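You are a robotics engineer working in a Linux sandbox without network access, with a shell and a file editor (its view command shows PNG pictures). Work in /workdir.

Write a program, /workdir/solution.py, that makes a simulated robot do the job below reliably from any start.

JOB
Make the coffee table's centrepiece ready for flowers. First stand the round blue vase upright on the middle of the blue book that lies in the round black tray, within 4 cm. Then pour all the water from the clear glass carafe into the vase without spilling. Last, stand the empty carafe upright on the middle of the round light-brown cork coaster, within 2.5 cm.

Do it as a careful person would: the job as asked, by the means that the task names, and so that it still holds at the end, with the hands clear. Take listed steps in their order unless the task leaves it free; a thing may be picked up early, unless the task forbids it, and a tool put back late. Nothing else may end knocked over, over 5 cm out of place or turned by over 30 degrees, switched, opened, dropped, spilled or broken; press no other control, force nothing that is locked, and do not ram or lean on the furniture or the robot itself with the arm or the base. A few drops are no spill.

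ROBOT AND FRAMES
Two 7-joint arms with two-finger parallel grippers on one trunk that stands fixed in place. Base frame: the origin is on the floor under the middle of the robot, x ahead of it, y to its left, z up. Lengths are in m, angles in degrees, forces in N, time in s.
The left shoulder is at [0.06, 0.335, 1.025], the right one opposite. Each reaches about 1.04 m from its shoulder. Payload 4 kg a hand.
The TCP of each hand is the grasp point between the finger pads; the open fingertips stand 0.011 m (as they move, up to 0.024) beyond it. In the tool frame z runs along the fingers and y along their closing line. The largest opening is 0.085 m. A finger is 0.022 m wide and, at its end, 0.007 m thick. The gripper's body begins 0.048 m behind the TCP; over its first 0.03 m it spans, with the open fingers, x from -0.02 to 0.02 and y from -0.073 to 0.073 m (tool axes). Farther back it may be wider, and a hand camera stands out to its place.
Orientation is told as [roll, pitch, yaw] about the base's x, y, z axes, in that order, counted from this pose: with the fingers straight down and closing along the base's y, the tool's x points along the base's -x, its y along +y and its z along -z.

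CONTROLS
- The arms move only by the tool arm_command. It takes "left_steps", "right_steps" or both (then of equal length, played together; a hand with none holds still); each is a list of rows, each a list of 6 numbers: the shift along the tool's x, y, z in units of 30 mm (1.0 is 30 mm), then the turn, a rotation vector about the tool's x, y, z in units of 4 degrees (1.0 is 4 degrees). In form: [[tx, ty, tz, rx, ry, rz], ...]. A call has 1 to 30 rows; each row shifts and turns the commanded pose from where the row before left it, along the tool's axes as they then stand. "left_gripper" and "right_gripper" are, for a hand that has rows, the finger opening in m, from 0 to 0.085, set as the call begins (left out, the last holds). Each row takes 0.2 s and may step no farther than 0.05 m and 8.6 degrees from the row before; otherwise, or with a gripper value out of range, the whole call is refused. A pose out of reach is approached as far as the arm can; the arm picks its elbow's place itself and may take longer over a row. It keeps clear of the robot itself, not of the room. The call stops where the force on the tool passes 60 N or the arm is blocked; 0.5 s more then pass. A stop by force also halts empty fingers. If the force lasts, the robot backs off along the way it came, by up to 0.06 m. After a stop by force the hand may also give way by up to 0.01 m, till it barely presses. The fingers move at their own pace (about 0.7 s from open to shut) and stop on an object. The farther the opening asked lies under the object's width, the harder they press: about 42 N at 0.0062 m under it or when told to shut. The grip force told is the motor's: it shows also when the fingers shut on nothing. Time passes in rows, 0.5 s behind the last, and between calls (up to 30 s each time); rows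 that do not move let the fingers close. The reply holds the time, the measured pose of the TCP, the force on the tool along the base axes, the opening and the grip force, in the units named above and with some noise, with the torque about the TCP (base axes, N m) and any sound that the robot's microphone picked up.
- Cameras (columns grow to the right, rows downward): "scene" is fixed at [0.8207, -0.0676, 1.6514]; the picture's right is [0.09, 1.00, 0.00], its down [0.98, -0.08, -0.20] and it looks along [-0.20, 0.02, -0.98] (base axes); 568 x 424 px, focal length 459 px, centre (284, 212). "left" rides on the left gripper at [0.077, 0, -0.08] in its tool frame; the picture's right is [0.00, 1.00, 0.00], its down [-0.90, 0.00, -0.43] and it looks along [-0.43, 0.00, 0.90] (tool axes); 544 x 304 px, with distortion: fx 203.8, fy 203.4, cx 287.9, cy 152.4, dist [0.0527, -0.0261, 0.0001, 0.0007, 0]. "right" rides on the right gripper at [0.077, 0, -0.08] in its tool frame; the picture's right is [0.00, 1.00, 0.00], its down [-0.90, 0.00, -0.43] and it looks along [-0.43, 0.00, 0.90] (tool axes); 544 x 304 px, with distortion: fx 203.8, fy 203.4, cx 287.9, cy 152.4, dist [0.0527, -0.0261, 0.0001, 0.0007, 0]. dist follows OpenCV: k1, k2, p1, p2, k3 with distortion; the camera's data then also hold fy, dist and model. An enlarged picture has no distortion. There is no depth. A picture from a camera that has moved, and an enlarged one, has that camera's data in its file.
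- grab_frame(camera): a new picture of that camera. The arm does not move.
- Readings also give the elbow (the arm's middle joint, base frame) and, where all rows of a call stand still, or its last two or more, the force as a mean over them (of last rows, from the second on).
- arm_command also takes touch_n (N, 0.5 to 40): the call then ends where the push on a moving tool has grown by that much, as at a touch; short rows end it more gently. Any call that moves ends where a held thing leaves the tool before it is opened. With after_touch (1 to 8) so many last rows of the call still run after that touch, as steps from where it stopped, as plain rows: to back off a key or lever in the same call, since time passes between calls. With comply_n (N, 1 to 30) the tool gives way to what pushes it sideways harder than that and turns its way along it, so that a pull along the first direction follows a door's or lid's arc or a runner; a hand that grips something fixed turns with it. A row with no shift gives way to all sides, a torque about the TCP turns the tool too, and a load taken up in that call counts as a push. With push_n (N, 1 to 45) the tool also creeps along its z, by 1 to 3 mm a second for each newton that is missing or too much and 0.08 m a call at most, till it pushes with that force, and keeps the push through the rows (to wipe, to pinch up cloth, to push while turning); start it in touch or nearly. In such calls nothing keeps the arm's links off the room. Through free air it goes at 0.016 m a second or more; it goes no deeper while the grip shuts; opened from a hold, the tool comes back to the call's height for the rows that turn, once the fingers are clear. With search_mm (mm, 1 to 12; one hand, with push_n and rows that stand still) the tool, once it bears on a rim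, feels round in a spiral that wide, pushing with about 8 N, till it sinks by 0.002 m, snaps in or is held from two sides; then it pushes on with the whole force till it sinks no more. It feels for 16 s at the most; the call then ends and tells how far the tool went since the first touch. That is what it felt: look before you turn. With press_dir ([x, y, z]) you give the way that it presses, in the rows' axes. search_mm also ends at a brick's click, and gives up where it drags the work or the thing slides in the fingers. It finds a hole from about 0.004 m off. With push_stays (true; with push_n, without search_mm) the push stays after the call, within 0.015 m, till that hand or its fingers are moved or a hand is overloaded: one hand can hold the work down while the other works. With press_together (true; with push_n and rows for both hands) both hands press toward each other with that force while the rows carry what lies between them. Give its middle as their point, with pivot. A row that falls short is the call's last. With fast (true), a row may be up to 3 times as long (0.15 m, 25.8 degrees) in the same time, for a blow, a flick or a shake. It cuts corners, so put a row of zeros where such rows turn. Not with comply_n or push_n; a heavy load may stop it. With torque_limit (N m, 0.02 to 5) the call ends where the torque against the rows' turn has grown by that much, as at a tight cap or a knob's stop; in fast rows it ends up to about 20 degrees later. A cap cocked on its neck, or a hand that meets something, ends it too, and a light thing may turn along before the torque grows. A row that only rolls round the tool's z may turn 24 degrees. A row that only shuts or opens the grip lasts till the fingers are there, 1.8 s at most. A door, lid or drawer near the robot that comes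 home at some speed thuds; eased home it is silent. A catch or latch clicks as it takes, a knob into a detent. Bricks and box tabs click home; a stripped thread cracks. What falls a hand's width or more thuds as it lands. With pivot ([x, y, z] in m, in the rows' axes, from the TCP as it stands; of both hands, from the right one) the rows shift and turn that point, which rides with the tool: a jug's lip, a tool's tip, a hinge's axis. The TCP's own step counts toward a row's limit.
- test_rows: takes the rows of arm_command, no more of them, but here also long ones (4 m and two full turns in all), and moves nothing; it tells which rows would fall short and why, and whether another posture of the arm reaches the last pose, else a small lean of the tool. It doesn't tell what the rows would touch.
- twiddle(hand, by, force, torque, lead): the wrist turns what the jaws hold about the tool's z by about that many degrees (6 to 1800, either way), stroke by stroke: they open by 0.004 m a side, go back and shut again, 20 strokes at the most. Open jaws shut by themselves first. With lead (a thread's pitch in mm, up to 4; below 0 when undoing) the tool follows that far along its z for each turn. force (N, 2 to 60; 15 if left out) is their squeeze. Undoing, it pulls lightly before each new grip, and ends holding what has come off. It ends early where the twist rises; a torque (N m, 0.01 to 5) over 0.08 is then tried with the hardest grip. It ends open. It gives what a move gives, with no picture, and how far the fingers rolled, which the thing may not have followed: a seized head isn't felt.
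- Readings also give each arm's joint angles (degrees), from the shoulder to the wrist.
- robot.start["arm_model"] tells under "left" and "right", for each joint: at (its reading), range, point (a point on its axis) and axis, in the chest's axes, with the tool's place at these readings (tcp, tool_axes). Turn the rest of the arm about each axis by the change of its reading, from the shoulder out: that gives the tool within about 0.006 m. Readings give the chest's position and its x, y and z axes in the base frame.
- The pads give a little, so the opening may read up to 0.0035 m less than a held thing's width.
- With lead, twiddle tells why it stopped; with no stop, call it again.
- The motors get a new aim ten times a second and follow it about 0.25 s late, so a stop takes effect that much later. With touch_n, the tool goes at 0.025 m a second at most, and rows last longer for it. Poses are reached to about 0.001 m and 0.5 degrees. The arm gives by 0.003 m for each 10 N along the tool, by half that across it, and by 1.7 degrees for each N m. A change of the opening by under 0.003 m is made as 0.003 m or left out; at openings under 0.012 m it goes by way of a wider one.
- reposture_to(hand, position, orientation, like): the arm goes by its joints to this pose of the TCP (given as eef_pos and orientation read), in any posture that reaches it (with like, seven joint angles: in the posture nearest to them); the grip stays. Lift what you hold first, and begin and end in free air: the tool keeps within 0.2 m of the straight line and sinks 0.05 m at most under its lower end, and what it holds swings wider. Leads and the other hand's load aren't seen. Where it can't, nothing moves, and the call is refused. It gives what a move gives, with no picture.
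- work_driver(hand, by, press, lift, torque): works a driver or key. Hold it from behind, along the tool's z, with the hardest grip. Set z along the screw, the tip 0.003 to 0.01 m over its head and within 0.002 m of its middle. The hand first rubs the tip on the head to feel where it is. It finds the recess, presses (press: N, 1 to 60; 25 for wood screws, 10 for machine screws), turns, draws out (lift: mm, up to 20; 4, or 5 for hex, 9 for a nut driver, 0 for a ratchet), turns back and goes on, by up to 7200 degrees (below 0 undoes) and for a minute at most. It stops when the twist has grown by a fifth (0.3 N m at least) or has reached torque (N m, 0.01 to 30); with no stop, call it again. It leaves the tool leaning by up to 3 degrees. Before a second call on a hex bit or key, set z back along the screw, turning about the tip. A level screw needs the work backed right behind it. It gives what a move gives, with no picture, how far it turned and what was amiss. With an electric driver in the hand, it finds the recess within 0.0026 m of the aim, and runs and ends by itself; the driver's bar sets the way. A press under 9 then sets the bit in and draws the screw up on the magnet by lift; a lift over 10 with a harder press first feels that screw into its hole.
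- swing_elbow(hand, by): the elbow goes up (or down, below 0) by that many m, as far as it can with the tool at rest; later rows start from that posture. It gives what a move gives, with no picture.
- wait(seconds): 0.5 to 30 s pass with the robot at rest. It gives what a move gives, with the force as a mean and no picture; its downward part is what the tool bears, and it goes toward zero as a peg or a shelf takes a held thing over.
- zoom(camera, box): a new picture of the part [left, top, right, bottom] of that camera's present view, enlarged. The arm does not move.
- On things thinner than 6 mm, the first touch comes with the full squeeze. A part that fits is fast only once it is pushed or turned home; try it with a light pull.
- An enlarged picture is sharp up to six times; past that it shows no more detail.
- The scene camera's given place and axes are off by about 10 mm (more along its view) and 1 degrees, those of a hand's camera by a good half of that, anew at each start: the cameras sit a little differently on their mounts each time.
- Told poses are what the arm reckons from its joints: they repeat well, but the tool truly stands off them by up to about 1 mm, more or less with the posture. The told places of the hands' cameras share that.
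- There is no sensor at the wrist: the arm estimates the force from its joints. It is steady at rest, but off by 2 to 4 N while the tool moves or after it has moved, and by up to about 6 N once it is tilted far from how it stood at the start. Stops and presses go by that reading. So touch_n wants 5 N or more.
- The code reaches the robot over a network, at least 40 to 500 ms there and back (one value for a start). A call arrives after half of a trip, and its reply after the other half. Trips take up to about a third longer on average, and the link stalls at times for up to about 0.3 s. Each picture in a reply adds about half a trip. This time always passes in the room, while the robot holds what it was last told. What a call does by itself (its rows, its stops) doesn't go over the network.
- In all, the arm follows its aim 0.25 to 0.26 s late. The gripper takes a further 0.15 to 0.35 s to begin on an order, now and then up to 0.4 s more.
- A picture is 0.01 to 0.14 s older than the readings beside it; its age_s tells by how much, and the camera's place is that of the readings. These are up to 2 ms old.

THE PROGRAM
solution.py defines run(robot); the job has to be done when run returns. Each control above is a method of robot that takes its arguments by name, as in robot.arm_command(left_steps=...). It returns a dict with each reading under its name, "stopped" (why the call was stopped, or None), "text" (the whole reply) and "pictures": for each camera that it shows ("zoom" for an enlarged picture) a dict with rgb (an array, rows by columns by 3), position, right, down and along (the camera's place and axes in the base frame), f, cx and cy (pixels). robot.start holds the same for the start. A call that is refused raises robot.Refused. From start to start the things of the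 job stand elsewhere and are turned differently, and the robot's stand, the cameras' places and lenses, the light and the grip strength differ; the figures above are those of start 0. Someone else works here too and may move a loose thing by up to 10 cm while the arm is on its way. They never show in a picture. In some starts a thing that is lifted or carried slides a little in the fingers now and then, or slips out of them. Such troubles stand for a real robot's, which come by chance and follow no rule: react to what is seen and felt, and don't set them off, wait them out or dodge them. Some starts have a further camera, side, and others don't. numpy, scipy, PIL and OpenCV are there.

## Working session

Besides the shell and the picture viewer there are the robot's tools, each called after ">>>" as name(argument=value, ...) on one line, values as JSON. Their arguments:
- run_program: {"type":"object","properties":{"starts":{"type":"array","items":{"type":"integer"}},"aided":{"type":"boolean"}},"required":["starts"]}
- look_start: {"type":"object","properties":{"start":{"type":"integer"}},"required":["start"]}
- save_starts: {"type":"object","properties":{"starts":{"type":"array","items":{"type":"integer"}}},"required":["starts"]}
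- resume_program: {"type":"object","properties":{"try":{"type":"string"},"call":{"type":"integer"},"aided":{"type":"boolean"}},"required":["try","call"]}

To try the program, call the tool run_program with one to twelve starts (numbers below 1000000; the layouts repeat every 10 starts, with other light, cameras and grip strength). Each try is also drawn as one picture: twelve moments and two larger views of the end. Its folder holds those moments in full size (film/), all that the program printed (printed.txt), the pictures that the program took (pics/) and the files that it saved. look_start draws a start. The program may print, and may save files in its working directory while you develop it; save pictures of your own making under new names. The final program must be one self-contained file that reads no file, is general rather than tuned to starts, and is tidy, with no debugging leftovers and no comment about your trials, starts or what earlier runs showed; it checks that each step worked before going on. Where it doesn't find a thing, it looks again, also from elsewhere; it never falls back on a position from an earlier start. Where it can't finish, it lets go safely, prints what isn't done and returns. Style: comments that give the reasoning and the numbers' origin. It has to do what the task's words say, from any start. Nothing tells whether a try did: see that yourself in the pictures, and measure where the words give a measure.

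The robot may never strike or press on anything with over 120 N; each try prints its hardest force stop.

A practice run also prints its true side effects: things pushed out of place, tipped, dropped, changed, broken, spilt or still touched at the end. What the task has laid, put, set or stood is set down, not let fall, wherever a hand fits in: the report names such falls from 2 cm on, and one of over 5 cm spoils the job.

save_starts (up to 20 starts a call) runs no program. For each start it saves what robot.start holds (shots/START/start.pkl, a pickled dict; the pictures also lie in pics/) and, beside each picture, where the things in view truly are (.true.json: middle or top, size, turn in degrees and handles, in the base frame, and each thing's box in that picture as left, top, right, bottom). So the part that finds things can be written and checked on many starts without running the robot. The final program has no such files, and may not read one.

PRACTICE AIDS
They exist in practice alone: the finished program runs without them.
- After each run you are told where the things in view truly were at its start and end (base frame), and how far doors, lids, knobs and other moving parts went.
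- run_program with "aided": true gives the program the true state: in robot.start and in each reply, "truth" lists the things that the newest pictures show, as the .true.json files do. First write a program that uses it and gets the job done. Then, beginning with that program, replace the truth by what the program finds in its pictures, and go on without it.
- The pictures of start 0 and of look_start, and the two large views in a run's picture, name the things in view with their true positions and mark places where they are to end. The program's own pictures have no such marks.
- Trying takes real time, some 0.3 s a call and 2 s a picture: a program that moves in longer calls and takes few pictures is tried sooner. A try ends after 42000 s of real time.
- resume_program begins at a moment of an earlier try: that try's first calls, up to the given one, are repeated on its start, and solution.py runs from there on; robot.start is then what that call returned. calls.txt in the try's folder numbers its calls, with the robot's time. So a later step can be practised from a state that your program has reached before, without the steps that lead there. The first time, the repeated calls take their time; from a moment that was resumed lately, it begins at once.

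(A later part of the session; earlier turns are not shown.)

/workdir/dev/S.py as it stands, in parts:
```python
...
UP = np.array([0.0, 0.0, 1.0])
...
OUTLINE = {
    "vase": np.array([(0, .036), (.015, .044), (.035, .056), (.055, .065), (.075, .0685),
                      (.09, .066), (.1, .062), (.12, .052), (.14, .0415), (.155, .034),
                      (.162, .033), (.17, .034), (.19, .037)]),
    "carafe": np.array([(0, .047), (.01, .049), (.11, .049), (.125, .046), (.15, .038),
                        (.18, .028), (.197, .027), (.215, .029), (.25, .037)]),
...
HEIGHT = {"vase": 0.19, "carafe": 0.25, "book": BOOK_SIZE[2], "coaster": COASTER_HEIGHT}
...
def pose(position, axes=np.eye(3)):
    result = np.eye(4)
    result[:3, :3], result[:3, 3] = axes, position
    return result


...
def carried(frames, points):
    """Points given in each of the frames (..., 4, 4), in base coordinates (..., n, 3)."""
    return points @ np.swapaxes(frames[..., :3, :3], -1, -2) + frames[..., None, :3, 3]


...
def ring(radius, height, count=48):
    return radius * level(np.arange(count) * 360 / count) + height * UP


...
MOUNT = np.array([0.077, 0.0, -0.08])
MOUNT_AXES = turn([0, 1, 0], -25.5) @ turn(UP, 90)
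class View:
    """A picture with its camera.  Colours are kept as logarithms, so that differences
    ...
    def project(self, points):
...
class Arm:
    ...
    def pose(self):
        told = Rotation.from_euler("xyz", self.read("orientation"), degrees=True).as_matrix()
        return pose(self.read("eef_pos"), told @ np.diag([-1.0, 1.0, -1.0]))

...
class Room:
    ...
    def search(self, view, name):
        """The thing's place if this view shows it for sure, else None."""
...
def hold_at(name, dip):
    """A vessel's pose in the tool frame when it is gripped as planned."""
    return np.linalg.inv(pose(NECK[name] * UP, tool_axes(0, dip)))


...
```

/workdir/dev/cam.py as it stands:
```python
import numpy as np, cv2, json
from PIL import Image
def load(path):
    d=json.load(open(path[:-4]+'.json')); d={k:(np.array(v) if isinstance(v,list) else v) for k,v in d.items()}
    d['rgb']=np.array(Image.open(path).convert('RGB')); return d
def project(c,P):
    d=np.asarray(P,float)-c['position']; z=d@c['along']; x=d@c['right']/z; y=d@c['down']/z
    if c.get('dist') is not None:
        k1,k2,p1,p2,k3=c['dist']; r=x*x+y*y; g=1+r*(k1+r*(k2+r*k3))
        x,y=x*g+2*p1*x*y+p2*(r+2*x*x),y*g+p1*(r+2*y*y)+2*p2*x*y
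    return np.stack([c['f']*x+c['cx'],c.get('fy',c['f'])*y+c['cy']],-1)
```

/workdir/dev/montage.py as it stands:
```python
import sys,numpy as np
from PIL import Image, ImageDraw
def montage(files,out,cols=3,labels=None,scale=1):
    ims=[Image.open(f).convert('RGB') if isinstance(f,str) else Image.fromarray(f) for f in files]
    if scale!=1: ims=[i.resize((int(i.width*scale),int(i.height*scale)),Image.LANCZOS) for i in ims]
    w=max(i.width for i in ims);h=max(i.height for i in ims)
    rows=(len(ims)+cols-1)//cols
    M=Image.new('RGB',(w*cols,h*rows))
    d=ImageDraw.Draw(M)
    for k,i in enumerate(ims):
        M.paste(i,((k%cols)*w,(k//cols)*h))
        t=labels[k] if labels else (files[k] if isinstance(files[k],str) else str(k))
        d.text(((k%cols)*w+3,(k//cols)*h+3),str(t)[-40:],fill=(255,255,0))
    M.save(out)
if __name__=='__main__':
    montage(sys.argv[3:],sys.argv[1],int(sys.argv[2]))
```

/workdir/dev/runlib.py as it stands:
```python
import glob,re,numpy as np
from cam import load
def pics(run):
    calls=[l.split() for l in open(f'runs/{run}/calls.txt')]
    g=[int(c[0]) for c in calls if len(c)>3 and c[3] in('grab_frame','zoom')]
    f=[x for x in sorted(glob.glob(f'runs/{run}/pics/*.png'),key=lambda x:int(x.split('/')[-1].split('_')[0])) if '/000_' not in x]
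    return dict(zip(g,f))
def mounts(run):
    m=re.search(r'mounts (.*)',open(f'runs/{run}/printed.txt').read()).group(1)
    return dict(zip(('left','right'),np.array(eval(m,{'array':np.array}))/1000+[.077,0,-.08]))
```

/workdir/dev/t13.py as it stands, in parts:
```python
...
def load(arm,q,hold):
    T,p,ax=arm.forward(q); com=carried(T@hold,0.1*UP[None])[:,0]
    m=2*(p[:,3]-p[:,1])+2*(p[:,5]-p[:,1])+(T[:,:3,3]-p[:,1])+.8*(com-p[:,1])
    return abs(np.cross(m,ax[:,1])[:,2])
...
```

```bash
cd /workdir && cp solution.py dev/S.py && python3 - <<'E'
import sys; sys.path.insert(0,'dev')
from runlib import *; from montage import montage
P=pics('012_start4')
ks=[91,102,107,113,115,118]
montage([P[k] for k in ks],'dev/m.png',2,labels=ks,scale=1.6)
E
for r in runs/011* runs/012*; do echo $r; grep -a 'hold rim' $r/printed.txt | awk '{print}' | sed -e 's/centre err.*true/true/' | cut -c1-140 | python3 -c "
import sys,re
last=None
for l in sys.stdin:
    m=re.search(r'rim \[(.*?)\] lean \[(.*?)\]',l); v=[float(x) for x in m[1].split()]
    if last is None or max(abs(a-b) for a,b in zip(v,last))>2.5: print('  ',l.rstrip())
    last=v
"; done
```

```text
runs/011_start2
   [ 17  35.1] hold rim [ 0.5 -0.1 -0.8] lean [ 0.4 -0.4] q 0.67 tilt 0 true tilt 0 w 73.3 43.2 F [-1.4 -0.9  2.5]
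runs/011_start3
   [ 17  38.4] hold rim [ 0.2  0.3 -1.9] lean [-0.4  0.7] q 0.69 tilt 1 true tilt 0 w 73.2 25.4 F [-1.9 -0.7  1.8]
   [ 26  49.1] hold rim [ 4.1  0.1 -2.6] lean [1.8 0.4] q 0.68 tilt 2 true tilt 3 w 72.4 24.1 F [ 1.   1.2 -6.5]
   [ 65  98.2] hold rim [ 0.1 -1.1  1.7] lean [ 3.1 -1.2] q 0.37 tilt 4 true tilt 1 w 56.8 25.3 F [0.2 1.6 0.6]
   [ 86 119.8] hold rim [-5.2 -0.1 -0.1] lean [-10.9   0.9] q 0.25 tilt 12 true tilt 1 w 56.8 26.0 F [ 1.6  0.3 -5.4]
   [109 159.0] hold rim [1.3 2.7 3.4] lean [1.7 2.4] q 0.43 tilt 3 true tilt 3 w 58.8 26.3 F [ 2.6 -0.3  1.9]
   [111 161.3] hold rim [ 0.4 -0.2 -5.5] lean [0.7 0.5] q 0.42 tilt 1 true tilt 1 w 59.6 25.3 F [ 0.9  1.9 -7.6]
runs/011_start4
   [ 17  35.8] hold rim [ 1.4  0.5 -1.1] lean [0.7 0.4] q 0.62 tilt 1 true tilt 0 w 73.7 38.2 F [-0.5 -0.3  3.2]
   [ 19  38.1] hold rim [  0.7  -0.1 -16.9] lean [0.4 0. ] q 0.61 tilt 0 true tilt 0 w 74.1 38.6 F [-1.7  0.7  3.9]
   [ 26  47.9] hold rim [ -4.2  -0.1 -26.7] lean [-6.4 -1.1] q 0.47 tilt 7 true tilt 2 w 73.7 38.4 F [ 0.2  0.3 -7.1]
   [ 28  50.9] hold rim [ -3.4  -0.  -30.9] lean [-9.3 -3.9] q 0.48 tilt 4 true tilt 3 w 73.7 38.9 F [-0.6  0.2 -7.3]
   [ 50  86.3] hold rim [-0.9  0.1  0.5] lean [ 0.7 -0.5] q 0.49 tilt 1 true tilt 0 w 57.4 38.0 F [-1.  -0.4 -2. ]
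   [ 68 106.6] hold rim [4.3 0.9 0.5] lean [5. 1.] q 0.34 tilt 4 true tilt 3 w 56.2 36.9 F [ 0.7  0.4 -8.8]
runs/011_start9
   [ 17  39.4] hold rim [ 1.3 -0.6 -0.8] lean [ 0.4 -0.7] q 0.73 tilt 1 true tilt 0 w 72.8 43.4 F [-0.8 -0.6  4.5]
   [ 26  49.8] hold rim [13.5 -0.8 -2.8] lean [ 5.  -1.1] q 0.54 tilt 5 true tilt 5 w 70.9 42.9 F [ 0.8  1.4 -7.6]
   [ 28  52.5] hold rim [18.6 -1.5 -2.2] lean [ 8.2 -2.9] q 0.53 tilt 4 true tilt 3 w 69.9 40.2 F [ 1.1 -0.2 -9. ]
   [ 51  88.2] hold rim [ 0.8 -0.5 -0. ] lean [1.2 0. ] q 0.45 tilt 2 true tilt 0 w 57.2 43.6 F [2.1 1.1 0.4]
   [ 63 105.8] hold rim [ 3.6 -0.3 -0.3] lean [3.1 0.2] q 0.51 tilt 3 true tilt 2 w 56.8 42.1 F [ 1.   0.3 -5.9]
   [ 74 113.5] hold rim [ 6.7 -0.3 -0.6] lean [ 6. -0.] q 0.41 tilt 3 true tilt 2 w 56.4 39.9 F [ 0.1  0.9 -5.1]
runs/012_start0
   [ 17  32.6] hold rim [ 0.8  0.4 -0.5] lean [0.2 0.5] q 0.74 tilt 0 true tilt 0 w 72.8 41.3 F [ 0.1 -0.8  0.2]
   [ 49  72.5] hold rim [ 4.4 -0.2 -1.5] lean [ 1.7 -0. ] q 0.72 tilt 2 true tilt 2 w 72.4 38.2 F [-1.7  1.1 -9.9]
   [ 55  77.5] hold rim [10.3 -0.3 -2.9] lean [ 2.9 -0.2] q 0.59 tilt 1 true tilt 2 w 71.1 34.3 F [ -0.4   0.5 -11.6]
   [ 60  84.5] hold rim [15.9 -0.1 -2.8] lean [ 5.  -0.2] q 0.49 tilt 2 true tilt 2 w 70.3 40.1 F [-2.3 -0.8 -8.2]
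   [ 79 113.7] hold rim [ 2. -0. -0.] lean [0.  0.2] q 0.43 tilt 1 true tilt 0 w 56.7 41.2 F [ 1.1 -0.1 -0.5]
   [ 93 132.1] hold rim [ 8.  -1.1 -4. ] lean [ 0.7 -1. ] q 0.30 tilt 58 true tilt 59 w 56.7 40.5 F [  0.8  -0.6 -10.7]
   [107 168.6] hold rim [ 9.8 -0.8 -3.4] lean [ 3.6 -1.2] q 0.29 tilt 4 true tilt 3 w 56.3 40.1 F [-0.5  1.  -6. ]
runs/012_start12
   [ 17  36.1] hold rim [ 1.  -0.4 -1.5] lean [ 0.7 -0.5] q 0.78 tilt 1 true tilt 0 w 73.1 35.7 F [2.  0.8 1.2]
runs/012_start3
   [ 24  46.0] hold rim [ 0.2  0.2 -1.3] lean [-0.2  0.5] q 0.69 tilt 0 true tilt 0 w 73.2 26.0 F [0.7 0.7 2. ]
   [ 60  91.9] hold rim [ 3.1 -0.5  1.5] lean [ 1.  -0.2] q 0.50 tilt 1 true tilt 0 w 58.4 25.7 F [ 0.   1.  -0.3]
   [ 62  93.8] hold rim [-0.1 -1.1  0. ] lean [-1.2 -1. ] q 0.42 tilt 1 true tilt 2 w 57.6 23.6 F [ 1.8  0.6 -6.6]
   [104 163.3] hold rim [ 1.7 -1.1  1.7] lean [ 0.5 -1.2] q 0.46 tilt 1 true tilt 0 w 58.0 26.0 F [0.3 1.6 0.3]
   [124 196.1] hold rim [ 3.3 -1.5 -0.8] lean [ 1.4 -1.4] q 0.47 tilt 2 true tilt 2 w 56.8 22.7 F [ 0.6  0.4 -5.1]
   [126 198.5] hold rim [10.2 -0.9 -2.8] lean [ 5.  -0.2] q 0.44 tilt 4 true tilt 3 w 56.4 22.2 F [ 1.   0.4 -3.9]
   [148 232.4] hold rim [ 2.6 -1.1  0.7] lean [ 1.2 -1. ] q 0.44 tilt 1 true tilt 0 w 57.6 26.1 F [-0.1  1.7  2.9]
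   [150 234.3] hold rim [-0.1 -1.4 -0. ] lean [-1. -1.] q 0.43 tilt 1 true tilt 1 w 56.8 24.7 F [ 1.4  0.1 -5.3]
   [192 300.8] hold rim [ 3.  -1.3  0.7] lean [ 1.4 -1.2] q 0.45 tilt 2 true tilt 1 w 58.0 25.5 F [-0.1  2.9  3.3]
   [194 302.6] hold rim [-0.1 -0.9  0.2] lean [-1.4 -0.7] q 0.42 tilt 2 true tilt 2 w 57.6 25.0 F [ 0.9  0.7 -6.7]
   [236 371.7] hold rim [ 2.3 -0.9  0.5] lean [ 1.2 -1. ] q 0.45 tilt 1 true tilt 0 w 57.2 25.2 F [-0.1  1.3  1.9]
   [242 377.9] hold rim [ 8.2 -1.5 -2.2] lean [ 3.8 -1.7] q 0.45 tilt 4 true tilt 4 w 56.4 24.2 F [ 0.9  0.7 -7.3]
   [248 383.9] hold rim [15.8 -1.5 -5.5] lean [ 6.4 -0.9] q 0.40 tilt 2 true tilt 3 w 56.0 24.1 F [ 1.6 -0.3 -4.5]
   [278 427.9] hold rim [ 2.4 -0.8  1.5] lean [ 0.5 -1.2] q 0.45 tilt 2 true tilt 0 w 57.6 25.5 F [3.2 2.1 0.2]
   [284 433.9] hold rim [ 3.2 -0.3 -7.3] lean [ 1.4 -0.2] q 0.48 tilt 1 true tilt 1 w 59.6 25.5 F [ 1.4  0.7 -6.9]
   [311 472.5] hold rim [ 3.1 -0.9  1.5] lean [ 1.2 -1. ] q 0.46 tilt 2 true tilt 0 w 57.6 25.5 F [ 1.   2.2 -0.7]
   [355 544.0] hold rim [ 3.1 -1.1  0.7] lean [ 1. -1.] q 0.46 tilt 1 true tilt 0 w 58.0 25.5 F [0.2 2.6 2.3]
   [375 578.5] hold rim [ 6.2 -0.6 -4.6] lean [-2.9 -0.7] q 0.42 tilt 3 true tilt 3 w 57.2 23.4 F [ 1.7 -0.6 -5.1]
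   [399 615.4] hold rim [ 1.9 -0.4  0.5] lean [ 0.5 -0.7] q 0.44 tilt 1 true tilt 0 w 57.6 25.6 F [ 2.6 -0.4  4.4]
   [443 682.6] hold rim [ 2.  -0.8  1.2] lean [-0.  -1.4] q 0.44 tilt 1 true tilt 0 w 58.0 25.5 F [ 0.2 -0.1  1.1]
   [463 716.6] hold rim [11.3 -1.1 -4.4] lean [ 1.9 -0.5] q 0.47 tilt 3 true tilt 4 w 56.4 22.4 F [ 1.6 -0.1 -5.3]
runs/012_start4
   [ 17  35.4] hold rim [ 1.2  0.3 -1. ] lean [0.5 0.2] q 0.62 tilt 1 true tilt 0 w 73.7 38.1 F [ 0.2 -0.6  4. ]
   [ 55  83.5] hold rim [ 3.7 -0.2 -1.3] lean [ 1.2 -0. ] q 0.72 tilt 1 true tilt 1 w 72.6 36.6 F [-0.3  0.3 -8. ]
   [ 91 134.0] hold rim [ 6.6  0.4 -0.7] lean [4.3 1. ] q 0.44 tilt 4 true tilt 3 w 56.2 37.3 F [-0.8  0.7 -7.8]
   [107 180.9] hold rim [10.4 -0.2 -4.9] lean [1.7 1.4] q 0.30 tilt 2 true tilt 3 w 56.6 37.5 F [-1.6  0.2 -5.8]
   [113 186.1] hold rim [25.7 -1.1 -5.9] lean [5.  0.7] q 0.27 tilt 3 true tilt 6 w 54.7 31.8 F [-0.1  0.7 -6.4]
   [115 188.6] hold rim [25.8 -1.   0.1] lean [-6.   3.6] q 0.28 tilt 11 true tilt 3 w 54.7 30.7 F [ 0.1  1.5 -4.4]
   [140 225.6] hold rim [1.3 0.6 3. ] lean [-6.   0.7] q 0.50 tilt 6 true tilt 7 w 60.4 39.2 F [-0.5  1.3  2.4]
   [142 227.9] hold rim [ 2.2  0.1 -2.5] lean [-6.2  0.2] q 0.48 tilt 6 true tilt 7 w 57.4 37.6 F [-0.4  0.8 -4.7]
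runs/012_start5
   [ 26  46.1] hold rim [1.2 0.2 0.5] lean [-0.   0.5] q 0.66 tilt 0 true tilt 0 w 73.4 34.6 F [1.8 0.9 0.8]
   [ 40  59.9] hold rim [ 3.9  0.2 -6.6] lean [ 3.8 -2.9] q 0.66 tilt 3 true tilt 3 w 73.1 32.7 F [ 0.4 -1.6 -6.1]
   [ 62  90.5] hold rim [ 3.3 -0.5 -0. ] lean [1.4 0.2] q 0.55 tilt 1 true tilt 0 w 56.5 35.0 F [ 0.1 -1.5 -0.8]
   [ 74 101.9] hold rim [12.1 -0.6 -4.5] lean [3.8 0.2] q 0.37 tilt 3 true tilt 5 w 56.5 33.1 F [-0.6  0.7 -7.4]
   [ 82 111.5] hold rim [15.4 -0.2 -5.3] lean [5.2 1.4] q 0.40 tilt 2 true tilt 4 w 56.5 33.0 F [-1.  -0.4 -7.9]
   [104 142.2] hold rim [ 2.1 -0.1 -0.3] lean [-1.   0.5] q 0.39 tilt 2 true tilt 0 w 56.2 35.0 F [-0.8 -0.1 -1.2]
   [122 167.9] hold rim [-1.2 -0.9 -2.7] lean [-0.  -2.6] q 0.35 tilt 92 true tilt 92 w 56.5 35.3 F [-1.7  0.4 -8.5]
   [127 180.5] hold rim [-7.8 -0.1  0.7] lean [-7.6  0.5] q 0.48 tilt 130 true tilt 129 w 56.9 34.6 F [-0.2 -0.7 -6.6]
   [132 194.4] hold rim [ 3.3 -0.2 -1.7] lean [-3.3  0.2] q 0.39 tilt 4 true tilt 5 w 56.9 35.3 F [-0.4  0.6 -7.1]
   [137 199.4] hold rim [ 6.3 -0.5 -3.1] lean [-2.8  0.5] q 0.30 tilt 1 true tilt 2 w 56.5 34.3 F [-0.3  0.3 -6.4]
   [141 207.9] hold rim [ 5.9 -0.1 -2.6] lean [-2.8  0. ] q 0.36 tilt 78 true tilt 78 w 56.5 35.2 F [ 0.2 -0.2 -5.6]
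   [180 276.1] hold rim [ 2.7 -0.7 -0.8] lean [ 0.5 -0. ] q 0.51 tilt 1 true tilt 0 w 56.9 34.5 F [-1.8 -0.9  1.1]
   [192 287.5] hold rim [ 5.6 -0.9 -1.6] lean [ 2.6 -0.7] q 0.33 tilt 2 true tilt 2 w 56.5 34.1 F [-1.3  0.5 -6.6]
   [208 326.7] hold rim [11.6 -0.3 -4.1] lean [0.2 0.2] q 0.37 tilt 0 true tilt 2 w 56.5 32.7 F [ 0.1  1.2 -6.2]
   [213 332.4] hold rim [20.2 -0.3 -5.6] lean [-0.7  0.7] q 0.35 tilt 1 true tilt 1 w 54.7 34.4 F [-1.2  0.1 -7. ]
   [243 372.2] hold rim [ 2.4 -0.6  0.5] lean [-1.   0.5] q 0.40 tilt 1 true tilt 0 w 56.2 34.9 F [-0.1  0.1 -2.7]
   [347 559.4] hold rim [ 5.3  0.1 -0.8] lean [1.7 1. ] q 0.44 tilt 2 true tilt 2 w 56.5 32.8 F [-0.4  1.  -6.2]
runs/012_start6
   [ 17  34.8] hold rim [ 0.9 -0.2 -1.3] lean [ 0.5 -0.5] q 0.75 tilt 1 true tilt 0 w 73.8 19.8 F [-1.1  2.5  5.3]
   [ 23  40.5] hold rim [ 6.9 -0.2 -4.3] lean [ 2.4 -0.7] q 0.83 tilt 2 true tilt 2 w 72.8 17.0 F [ 0.9  2.  -6.3]
   [ 50  76.0] hold rim [ 1.4 -0.2 -1.3] lean [ 0.5 -0.5] q 0.77 tilt 1 true tilt 0 w 73.8 20.1 F [1.3 2.1 2.4]
   [ 88 121.7] hold rim [ 3.4 -0.2 -6. ] lean [0.5 0. ] q 0.74 tilt 1 true tilt 1 w 73.5 18.8 F [ 0.9  0.7 -7.7]
   [ 90 124.8] hold rim [ 2.9 -0.  -9. ] lean [1.2 1.7] q 0.69 tilt 2 true tilt 2 w 73.1 18.6 F [ 0.4  0.  -7. ]
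   [112 157.6] hold rim [ 2.9 -0.   0.7] lean [0.7 0.2] q 0.50 tilt 1 true tilt 0 w 57.0 20.0 F [ 2.9 -1.  -0.1]
   [118 164.7] hold rim [ 5.5  0.1 -8.8] lean [ 1.7 -0. ] q 0.45 tilt 2 true tilt 2 w 59.8 19.9 F [  1.8   0.3 -10.1]
   [145 203.0] hold rim [3.4 0.1 0.5] lean [0.7 0.7] q 0.49 tilt 1 true tilt 0 w 57.7 19.7 F [ 1.3  0.7 -1.5]
   [194 298.6] hold rim [ 3.   0.2 -1.3] lean [-1.7  0.7] q 0.46 tilt 2 true tilt 2 w 56.7 18.8 F [ 1.5  0.6 -6.3]
   [206 303.8] hold rim [ 7.6  0.1 -2. ] lean [1.2 0.7] q 0.36 tilt 3 true tilt 3 w 56.7 18.2 F [ 1.9 -0.2 -8.1]
runs/012_start7
   [ 26  47.1] hold rim [ 1.7  0.8 -1. ] lean [0.5 0.2] q 0.75 tilt 1 true tilt 0 w 73.6 23.0 F [0.2 1.2 2. ]
runs/012_start9
   [ 24  46.7] hold rim [ 1.2 -0.6 -1. ] lean [ 0.5 -1. ] q 0.73 tilt 1 true tilt 0 w 73.2 43.1 F [ 0.5 -1.9  3.2]
   [ 90 167.6] hold rim [12.2 -1.3 -3. ] lean [ 7.4 -1.2] q 0.35 tilt 8 true tilt 9 w 56.0 38.2 F [-0.8 -1.8 -4.7]
   [ 95 175.6] hold rim [15.  -1.2 -4.2] lean [8.1 0.3] q 0.31 tilt 2 true tilt 3 w 56.0 37.4 F [ 0.3  1.8 -6.1]
   [125 222.8] hold rim [ 3.2 -0.3 -0.8] lean [0.2 0.2] q 0.54 tilt 0 true tilt 0 w 56.8 43.7 F [ 1.4  2.5 -0.2]
   [129 227.3] hold rim [ 3.7  0.3 -5.8] lean [0.2 1. ] q 0.55 tilt 1 true tilt 1 w 58.7 42.3 F [ 2.3  1.  -7.2]
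   [138 240.9] hold rim [ 8.9 -1.3 -3.3] lean [ 2.6 -1. ] q 0.32 tilt 3 true tilt 2 w 56.8 41.2 F [ 2.3  1.  -3.8]
   [176 339.8] hold rim [12.9 -0.8 -5.2] lean [ 2.6 -0.5] q 0.47 tilt 3 true tilt 4 w 56.8 42.4 F [ 2.6  1.1 -6.8]
```

View /workdir/dev/m.png

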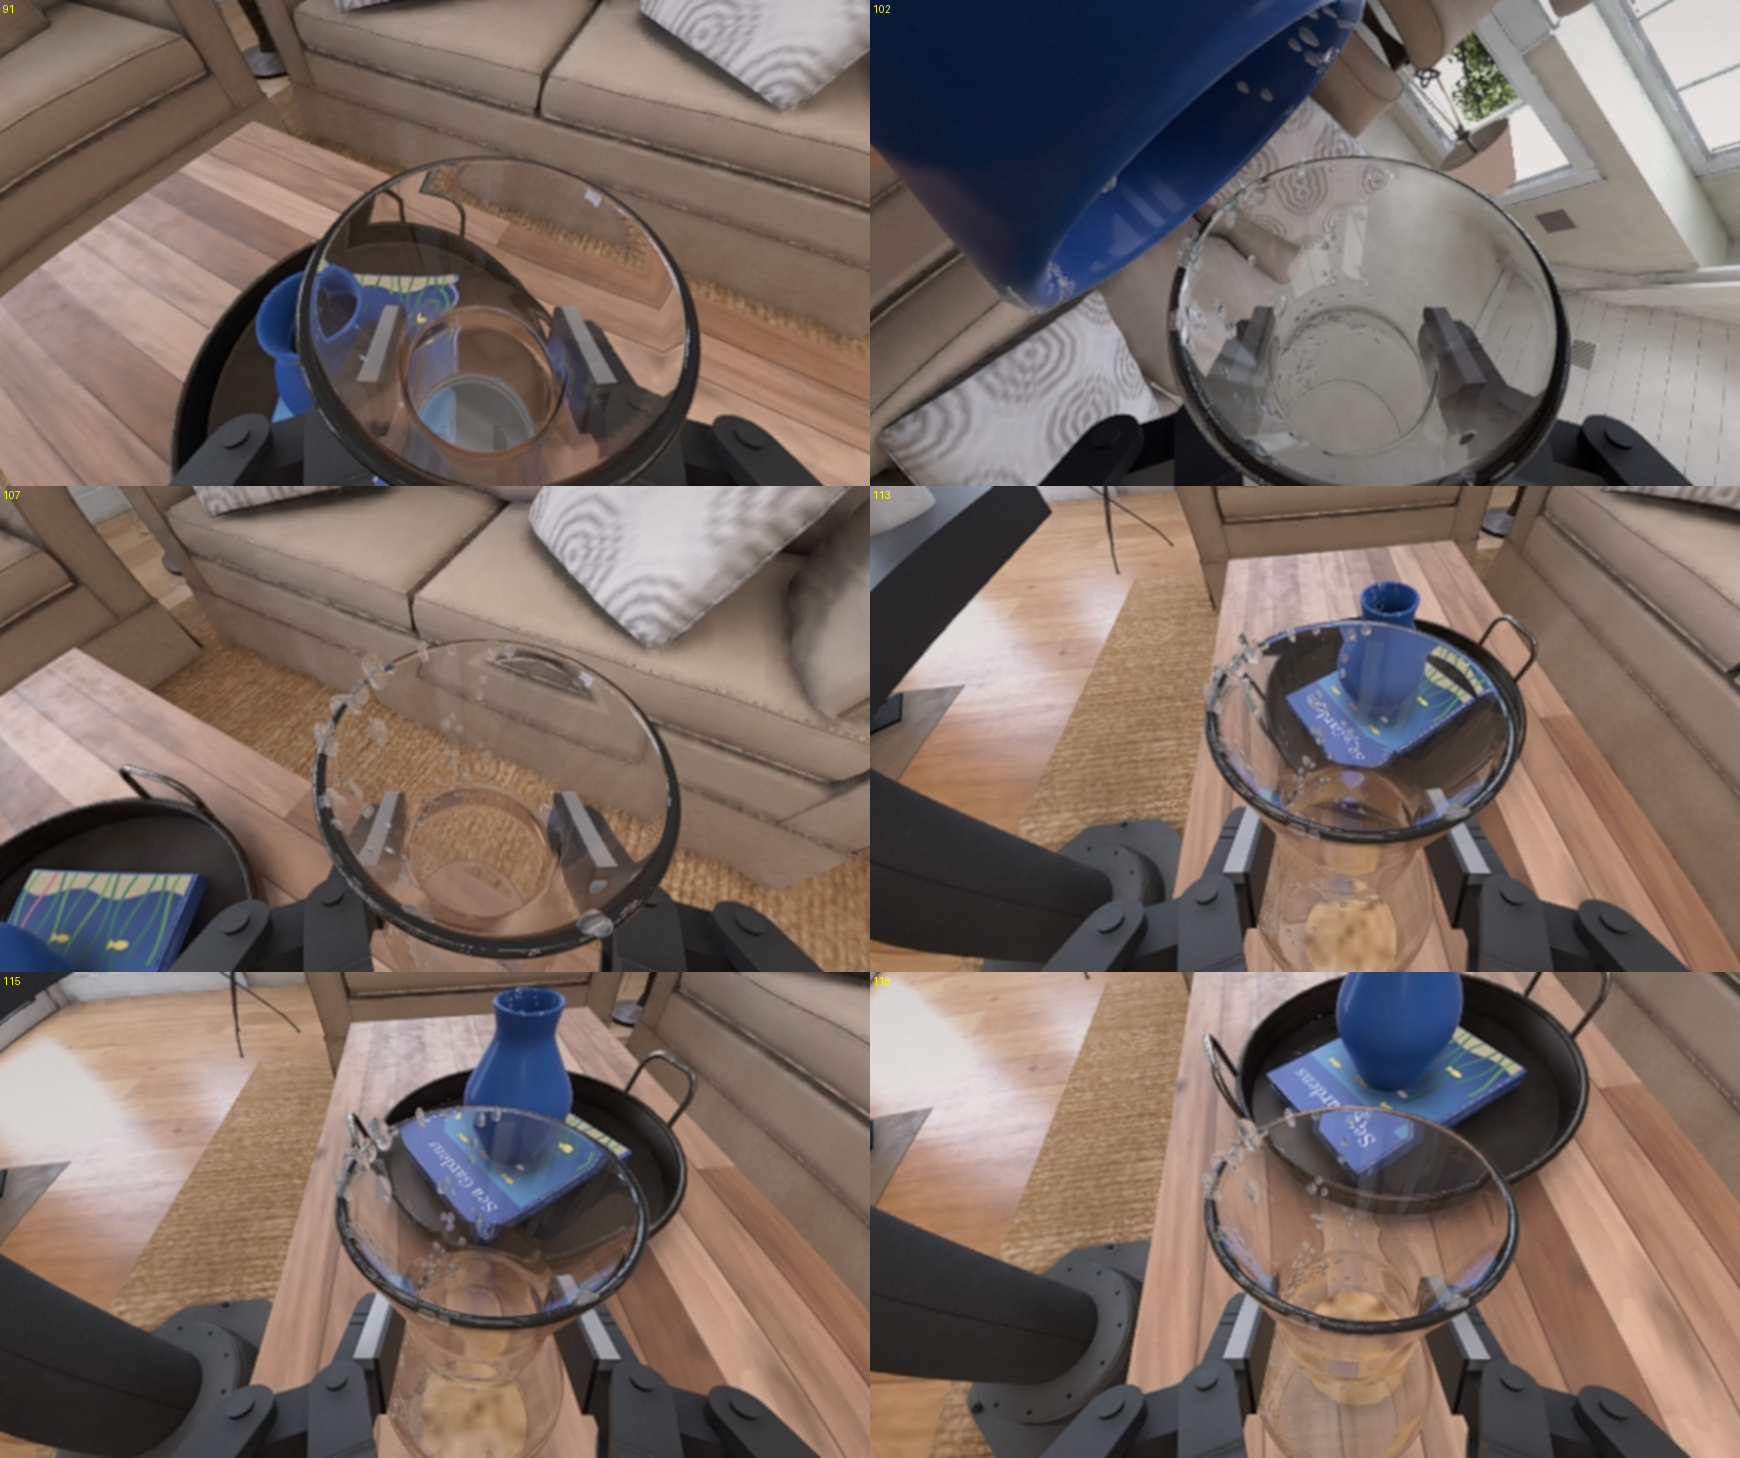

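```bash
cd /workdir && cat > dev/t15.py <<'E'
# dataset of held vessels with their true centres in the tool frame
import sys,pickle; sys.path.insert(0,'dev')
from S import *
from runlib import *
D=[]
for r in sorted(glob.glob('runs/01[1-9]*')+glob.glob('runs/0[2-9]*')):
    run=r[5:]
    try: P=pics(run); M=mounts(run)
    except Exception: continue
    for l in open(r+'/printed.txt'):
        g=re.search(r'GRASP (\w+) (\w+) (\d+)',l)
        if g: name,hand,dip=g[1],g[2],int(g[3]); prev=hold_at(name,dip)
        m=re.match(r'\[ *(\d+) +[\d.]+\] hold rim \[(.*?)\] lean \[(.*?)\] q ([-\d.]+) tilt (\d+) centre err \[(.*?)\] true tilt (\d+) w ([\d.]+)',l)
        if not m or int(m[1]) not in P: continue
        f=P[int(m[1])]; p=load(f); v=View(p)
        A=v.axes@MOUNT_AXES.T; T=pose(v.position-A@MOUNT,A)
        rim,lean,err=(np.array(m[i].split(),float) for i in (2,3,6))
        z=np.r_[np.radians(lean),0]; z[2]=np.sqrt(1-z@z)
        R=Rotation.align_vectors([z],[UP])[0].as_matrix()
        d=pose(rim/1000+HEIGHT[name]*(UP-z),R); h=hold_at(name,dip)@d
        c=carried(h,HEIGHT[name]/2*UP)[0]-A.T@err/1000
        D.append(dict(run=run,call=int(m[1]),name=name,dip=dip,f=f,mount=M[hand],hold=h,prev=prev,centre=c,T=T,tilt=int(m[7]),w=float(m[8]),q=float(m[4])))
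        prev=h
pickle.dump(D,open('dev/held.pkl','wb'))
for n in OUTLINE:
    E=np.array([(np.linalg.inv(d['hold'])@np.r_[d['centre'],1])[:3]-HEIGHT[n]/2*UP for d in D if d['name']==n])*1000
    print(n,len(E),E.mean(0),E.std(0),np.percentile(np.linalg.norm(E,axis=1),[50,90,95,99,100]))
    for d,e in zip([d for d in D if d['name']==n],E):
        if np.linalg.norm(e)>5: print(d['run'],d['call'],e.round(1),d['q'],d['tilt'])
E
python3 dev/t15.py
```

```text
vase 88 [-0.82194721 -0.12717735  0.13862827] [1.62300481 0.77313158 0.69981963] [1.49465382 2.61548756 3.29039367 6.58211604 7.94229186]
011_start4 26 [-6.3  1.   0.6] 0.47 2
011_start4 28 [-5.8  0.2  0.3] 0.48 3
011_start9 28 [ 7.  -3.8 -0.5] 0.53 3
carafe 540 [-1.92101911  0.80097515 -0.32694079] [2.89082841 1.93773299 0.8361945 ] [ 2.64857629  4.8072821   6.69776082 12.32232434 30.92393895]
011_start3 86 [-20.8   1.6   1.8] 0.25 1
012_start0 97 [-6.9  4.   1.2] 0.36 93
012_start4 97 [-7.6  6.   2.2] 0.31 93
012_start4 107 [-3.8  4.   0.1] 0.3 3
012_start4 113 [-4.7  3.4 -0.3] 0.27 6
012_start4 115 [-29.1  10.   -3.4] 0.28 3
012_start4 118 [-26.3  10.2  -1.9] 0.16 13
012_start4 121 [-25.4  12.1  -0.4] 0.2 12
012_start5 74 [-5.   1.4  1.4] 0.37 5
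012_start5 82 [-5.6  4.2  0.1] 0.4 4
012_start5 85 [-6.2  3.9  0.2] 0.4 4
012_start5 106 [-6.1  1.9  1.1] 0.38 0
012_start5 108 [-6.6  1.6  1. ] 0.4 0
012_start5 110 [-6.3  2.3  0.7] 0.39 0
012_start5 111 [-6.3  2.3  0.7] 0.39 0
012_start5 116 [-6.4  1.9  1.1] 0.39 3
012_start5 118 [-5.6  3.6  0.2] 0.31 60
012_start5 122 [ 8.6 -4.6  2. ] 0.35 92
012_start5 124 [  6.2 -12.2   4.9] 0.26 110
012_start5 139 [-9.2  4.7  2.2] 0.28 59
012_start5 219 [-8.7 -6.3 -0.4] 0.32 2
012_start5 221 [-11.4  -6.3   0.7] 0.33 5
012_start5 224 [-7.5 -5.9  0.1] 0.33 6
012_start5 255 [-5.2  1.6  2.2] 0.34 2
012_start5 295 [-4.1  3.1  0.1] 0.31 1
012_start5 297 [-4.4  2.7  0.1] 0.36 2
012_start5 300 [-4.8  3.5  0.2] 0.35 3
012_start6 157 [-3.7 -3.7 -0.4] 0.46 1
012_start6 161 [-4.2  3.1 -0.5] 0.37 77
012_start6 163 [-4.9  3.3  0. ] 0.33 93
012_start6 165 [-4.2  3.5  0.1] 0.5 110
012_start7 166 [-5.3  3.3  0.6] 0.34 0
012_start7 177 [-5.6 -0.4  0.2] 0.36 92
012_start7 187 [-4.2  2.9  0.3] 0.36 0
012_start9 73 [-2.3 -6.2  0.1] 0.33 0
012_start9 95 [-7.4  1.2  0.2] 0.31 3
012_start9 142 [ 1.5 10.9  1.9] 0.29 78
012_start9 144 [3.7 6.8 0.1] 0.34 89
012_start9 146 [ 3.6  6.8 -0.1] 0.34 107
012_start9 149 [ 4.7  5.4 -0.8] 0.32 124
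012_start9 160 [7.1 0.9 1.9] 0.29 1
012_start9 164 [3.2 7.  1.2] 0.31 77
012_start9 166 [3.8 7.7 0.5] 0.36 90
012_start9 168 [ 3.7  6.3 -0.7] 0.35 105
012_start9 171 [ 4.1  8.  -0.1] 0.33 125
```

```bash
cd /workdir && cat > dev/t16.py <<'E'
import sys,pickle; sys.path.insert(0,'dev')
from S import *
from runlib import *
from montage import montage
D=[d for d in pickle.load(open('dev/held.pkl','rb')) if d['name']=='carafe']
def truth(d):
    rim=carried(d['hold'],.25*UP)[0]; z=rim-d['centre']; z/=np.linalg.norm(z)
    R=Rotation.align_vectors([z],[d['hold'][:3,2]])[0].as_matrix()@d['hold'][:3,:3]
    return pose(rim-.25*z,R)
if __name__=='__main__':
  ims=[];L=[]
  for d in D:
    if (d['run'],d['call']) in (('011_start3',86),('012_start4',115),('012_start4',97),('012_start5',124),('012_start5',221),('012_start9',142)):
        p=load(d['f']); v=View(p); h=truth(d); inward=np.linalg.inv(h); v.position,v.axes=carried(inward,d['mount'])[0],inward[:3,:3]@MOUNT_AXES
        im=cv2.resize(np.array(p['rgb'],np.uint8),None,fx=3,fy=3,interpolation=cv2.INTER_CUBIC)
        for r,z,c in ((.037,.25,(255,0,0)),(.034,.25,(0,255,0)),(.0265,.185,(0,255,255)),(.047,0,(255,255,0))):
            for u in v.project(ring(r,z,36))*3: cv2.circle(im,tuple(int(x) for x in u),1,c,-1)
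        ims.append(im[240:,450:1350]); L.append(f"{d['run']} {d['call']}")
  montage(ims,'dev/m.png',2,L)
E
python3 dev/t16.py
```

```text
(no output)
```

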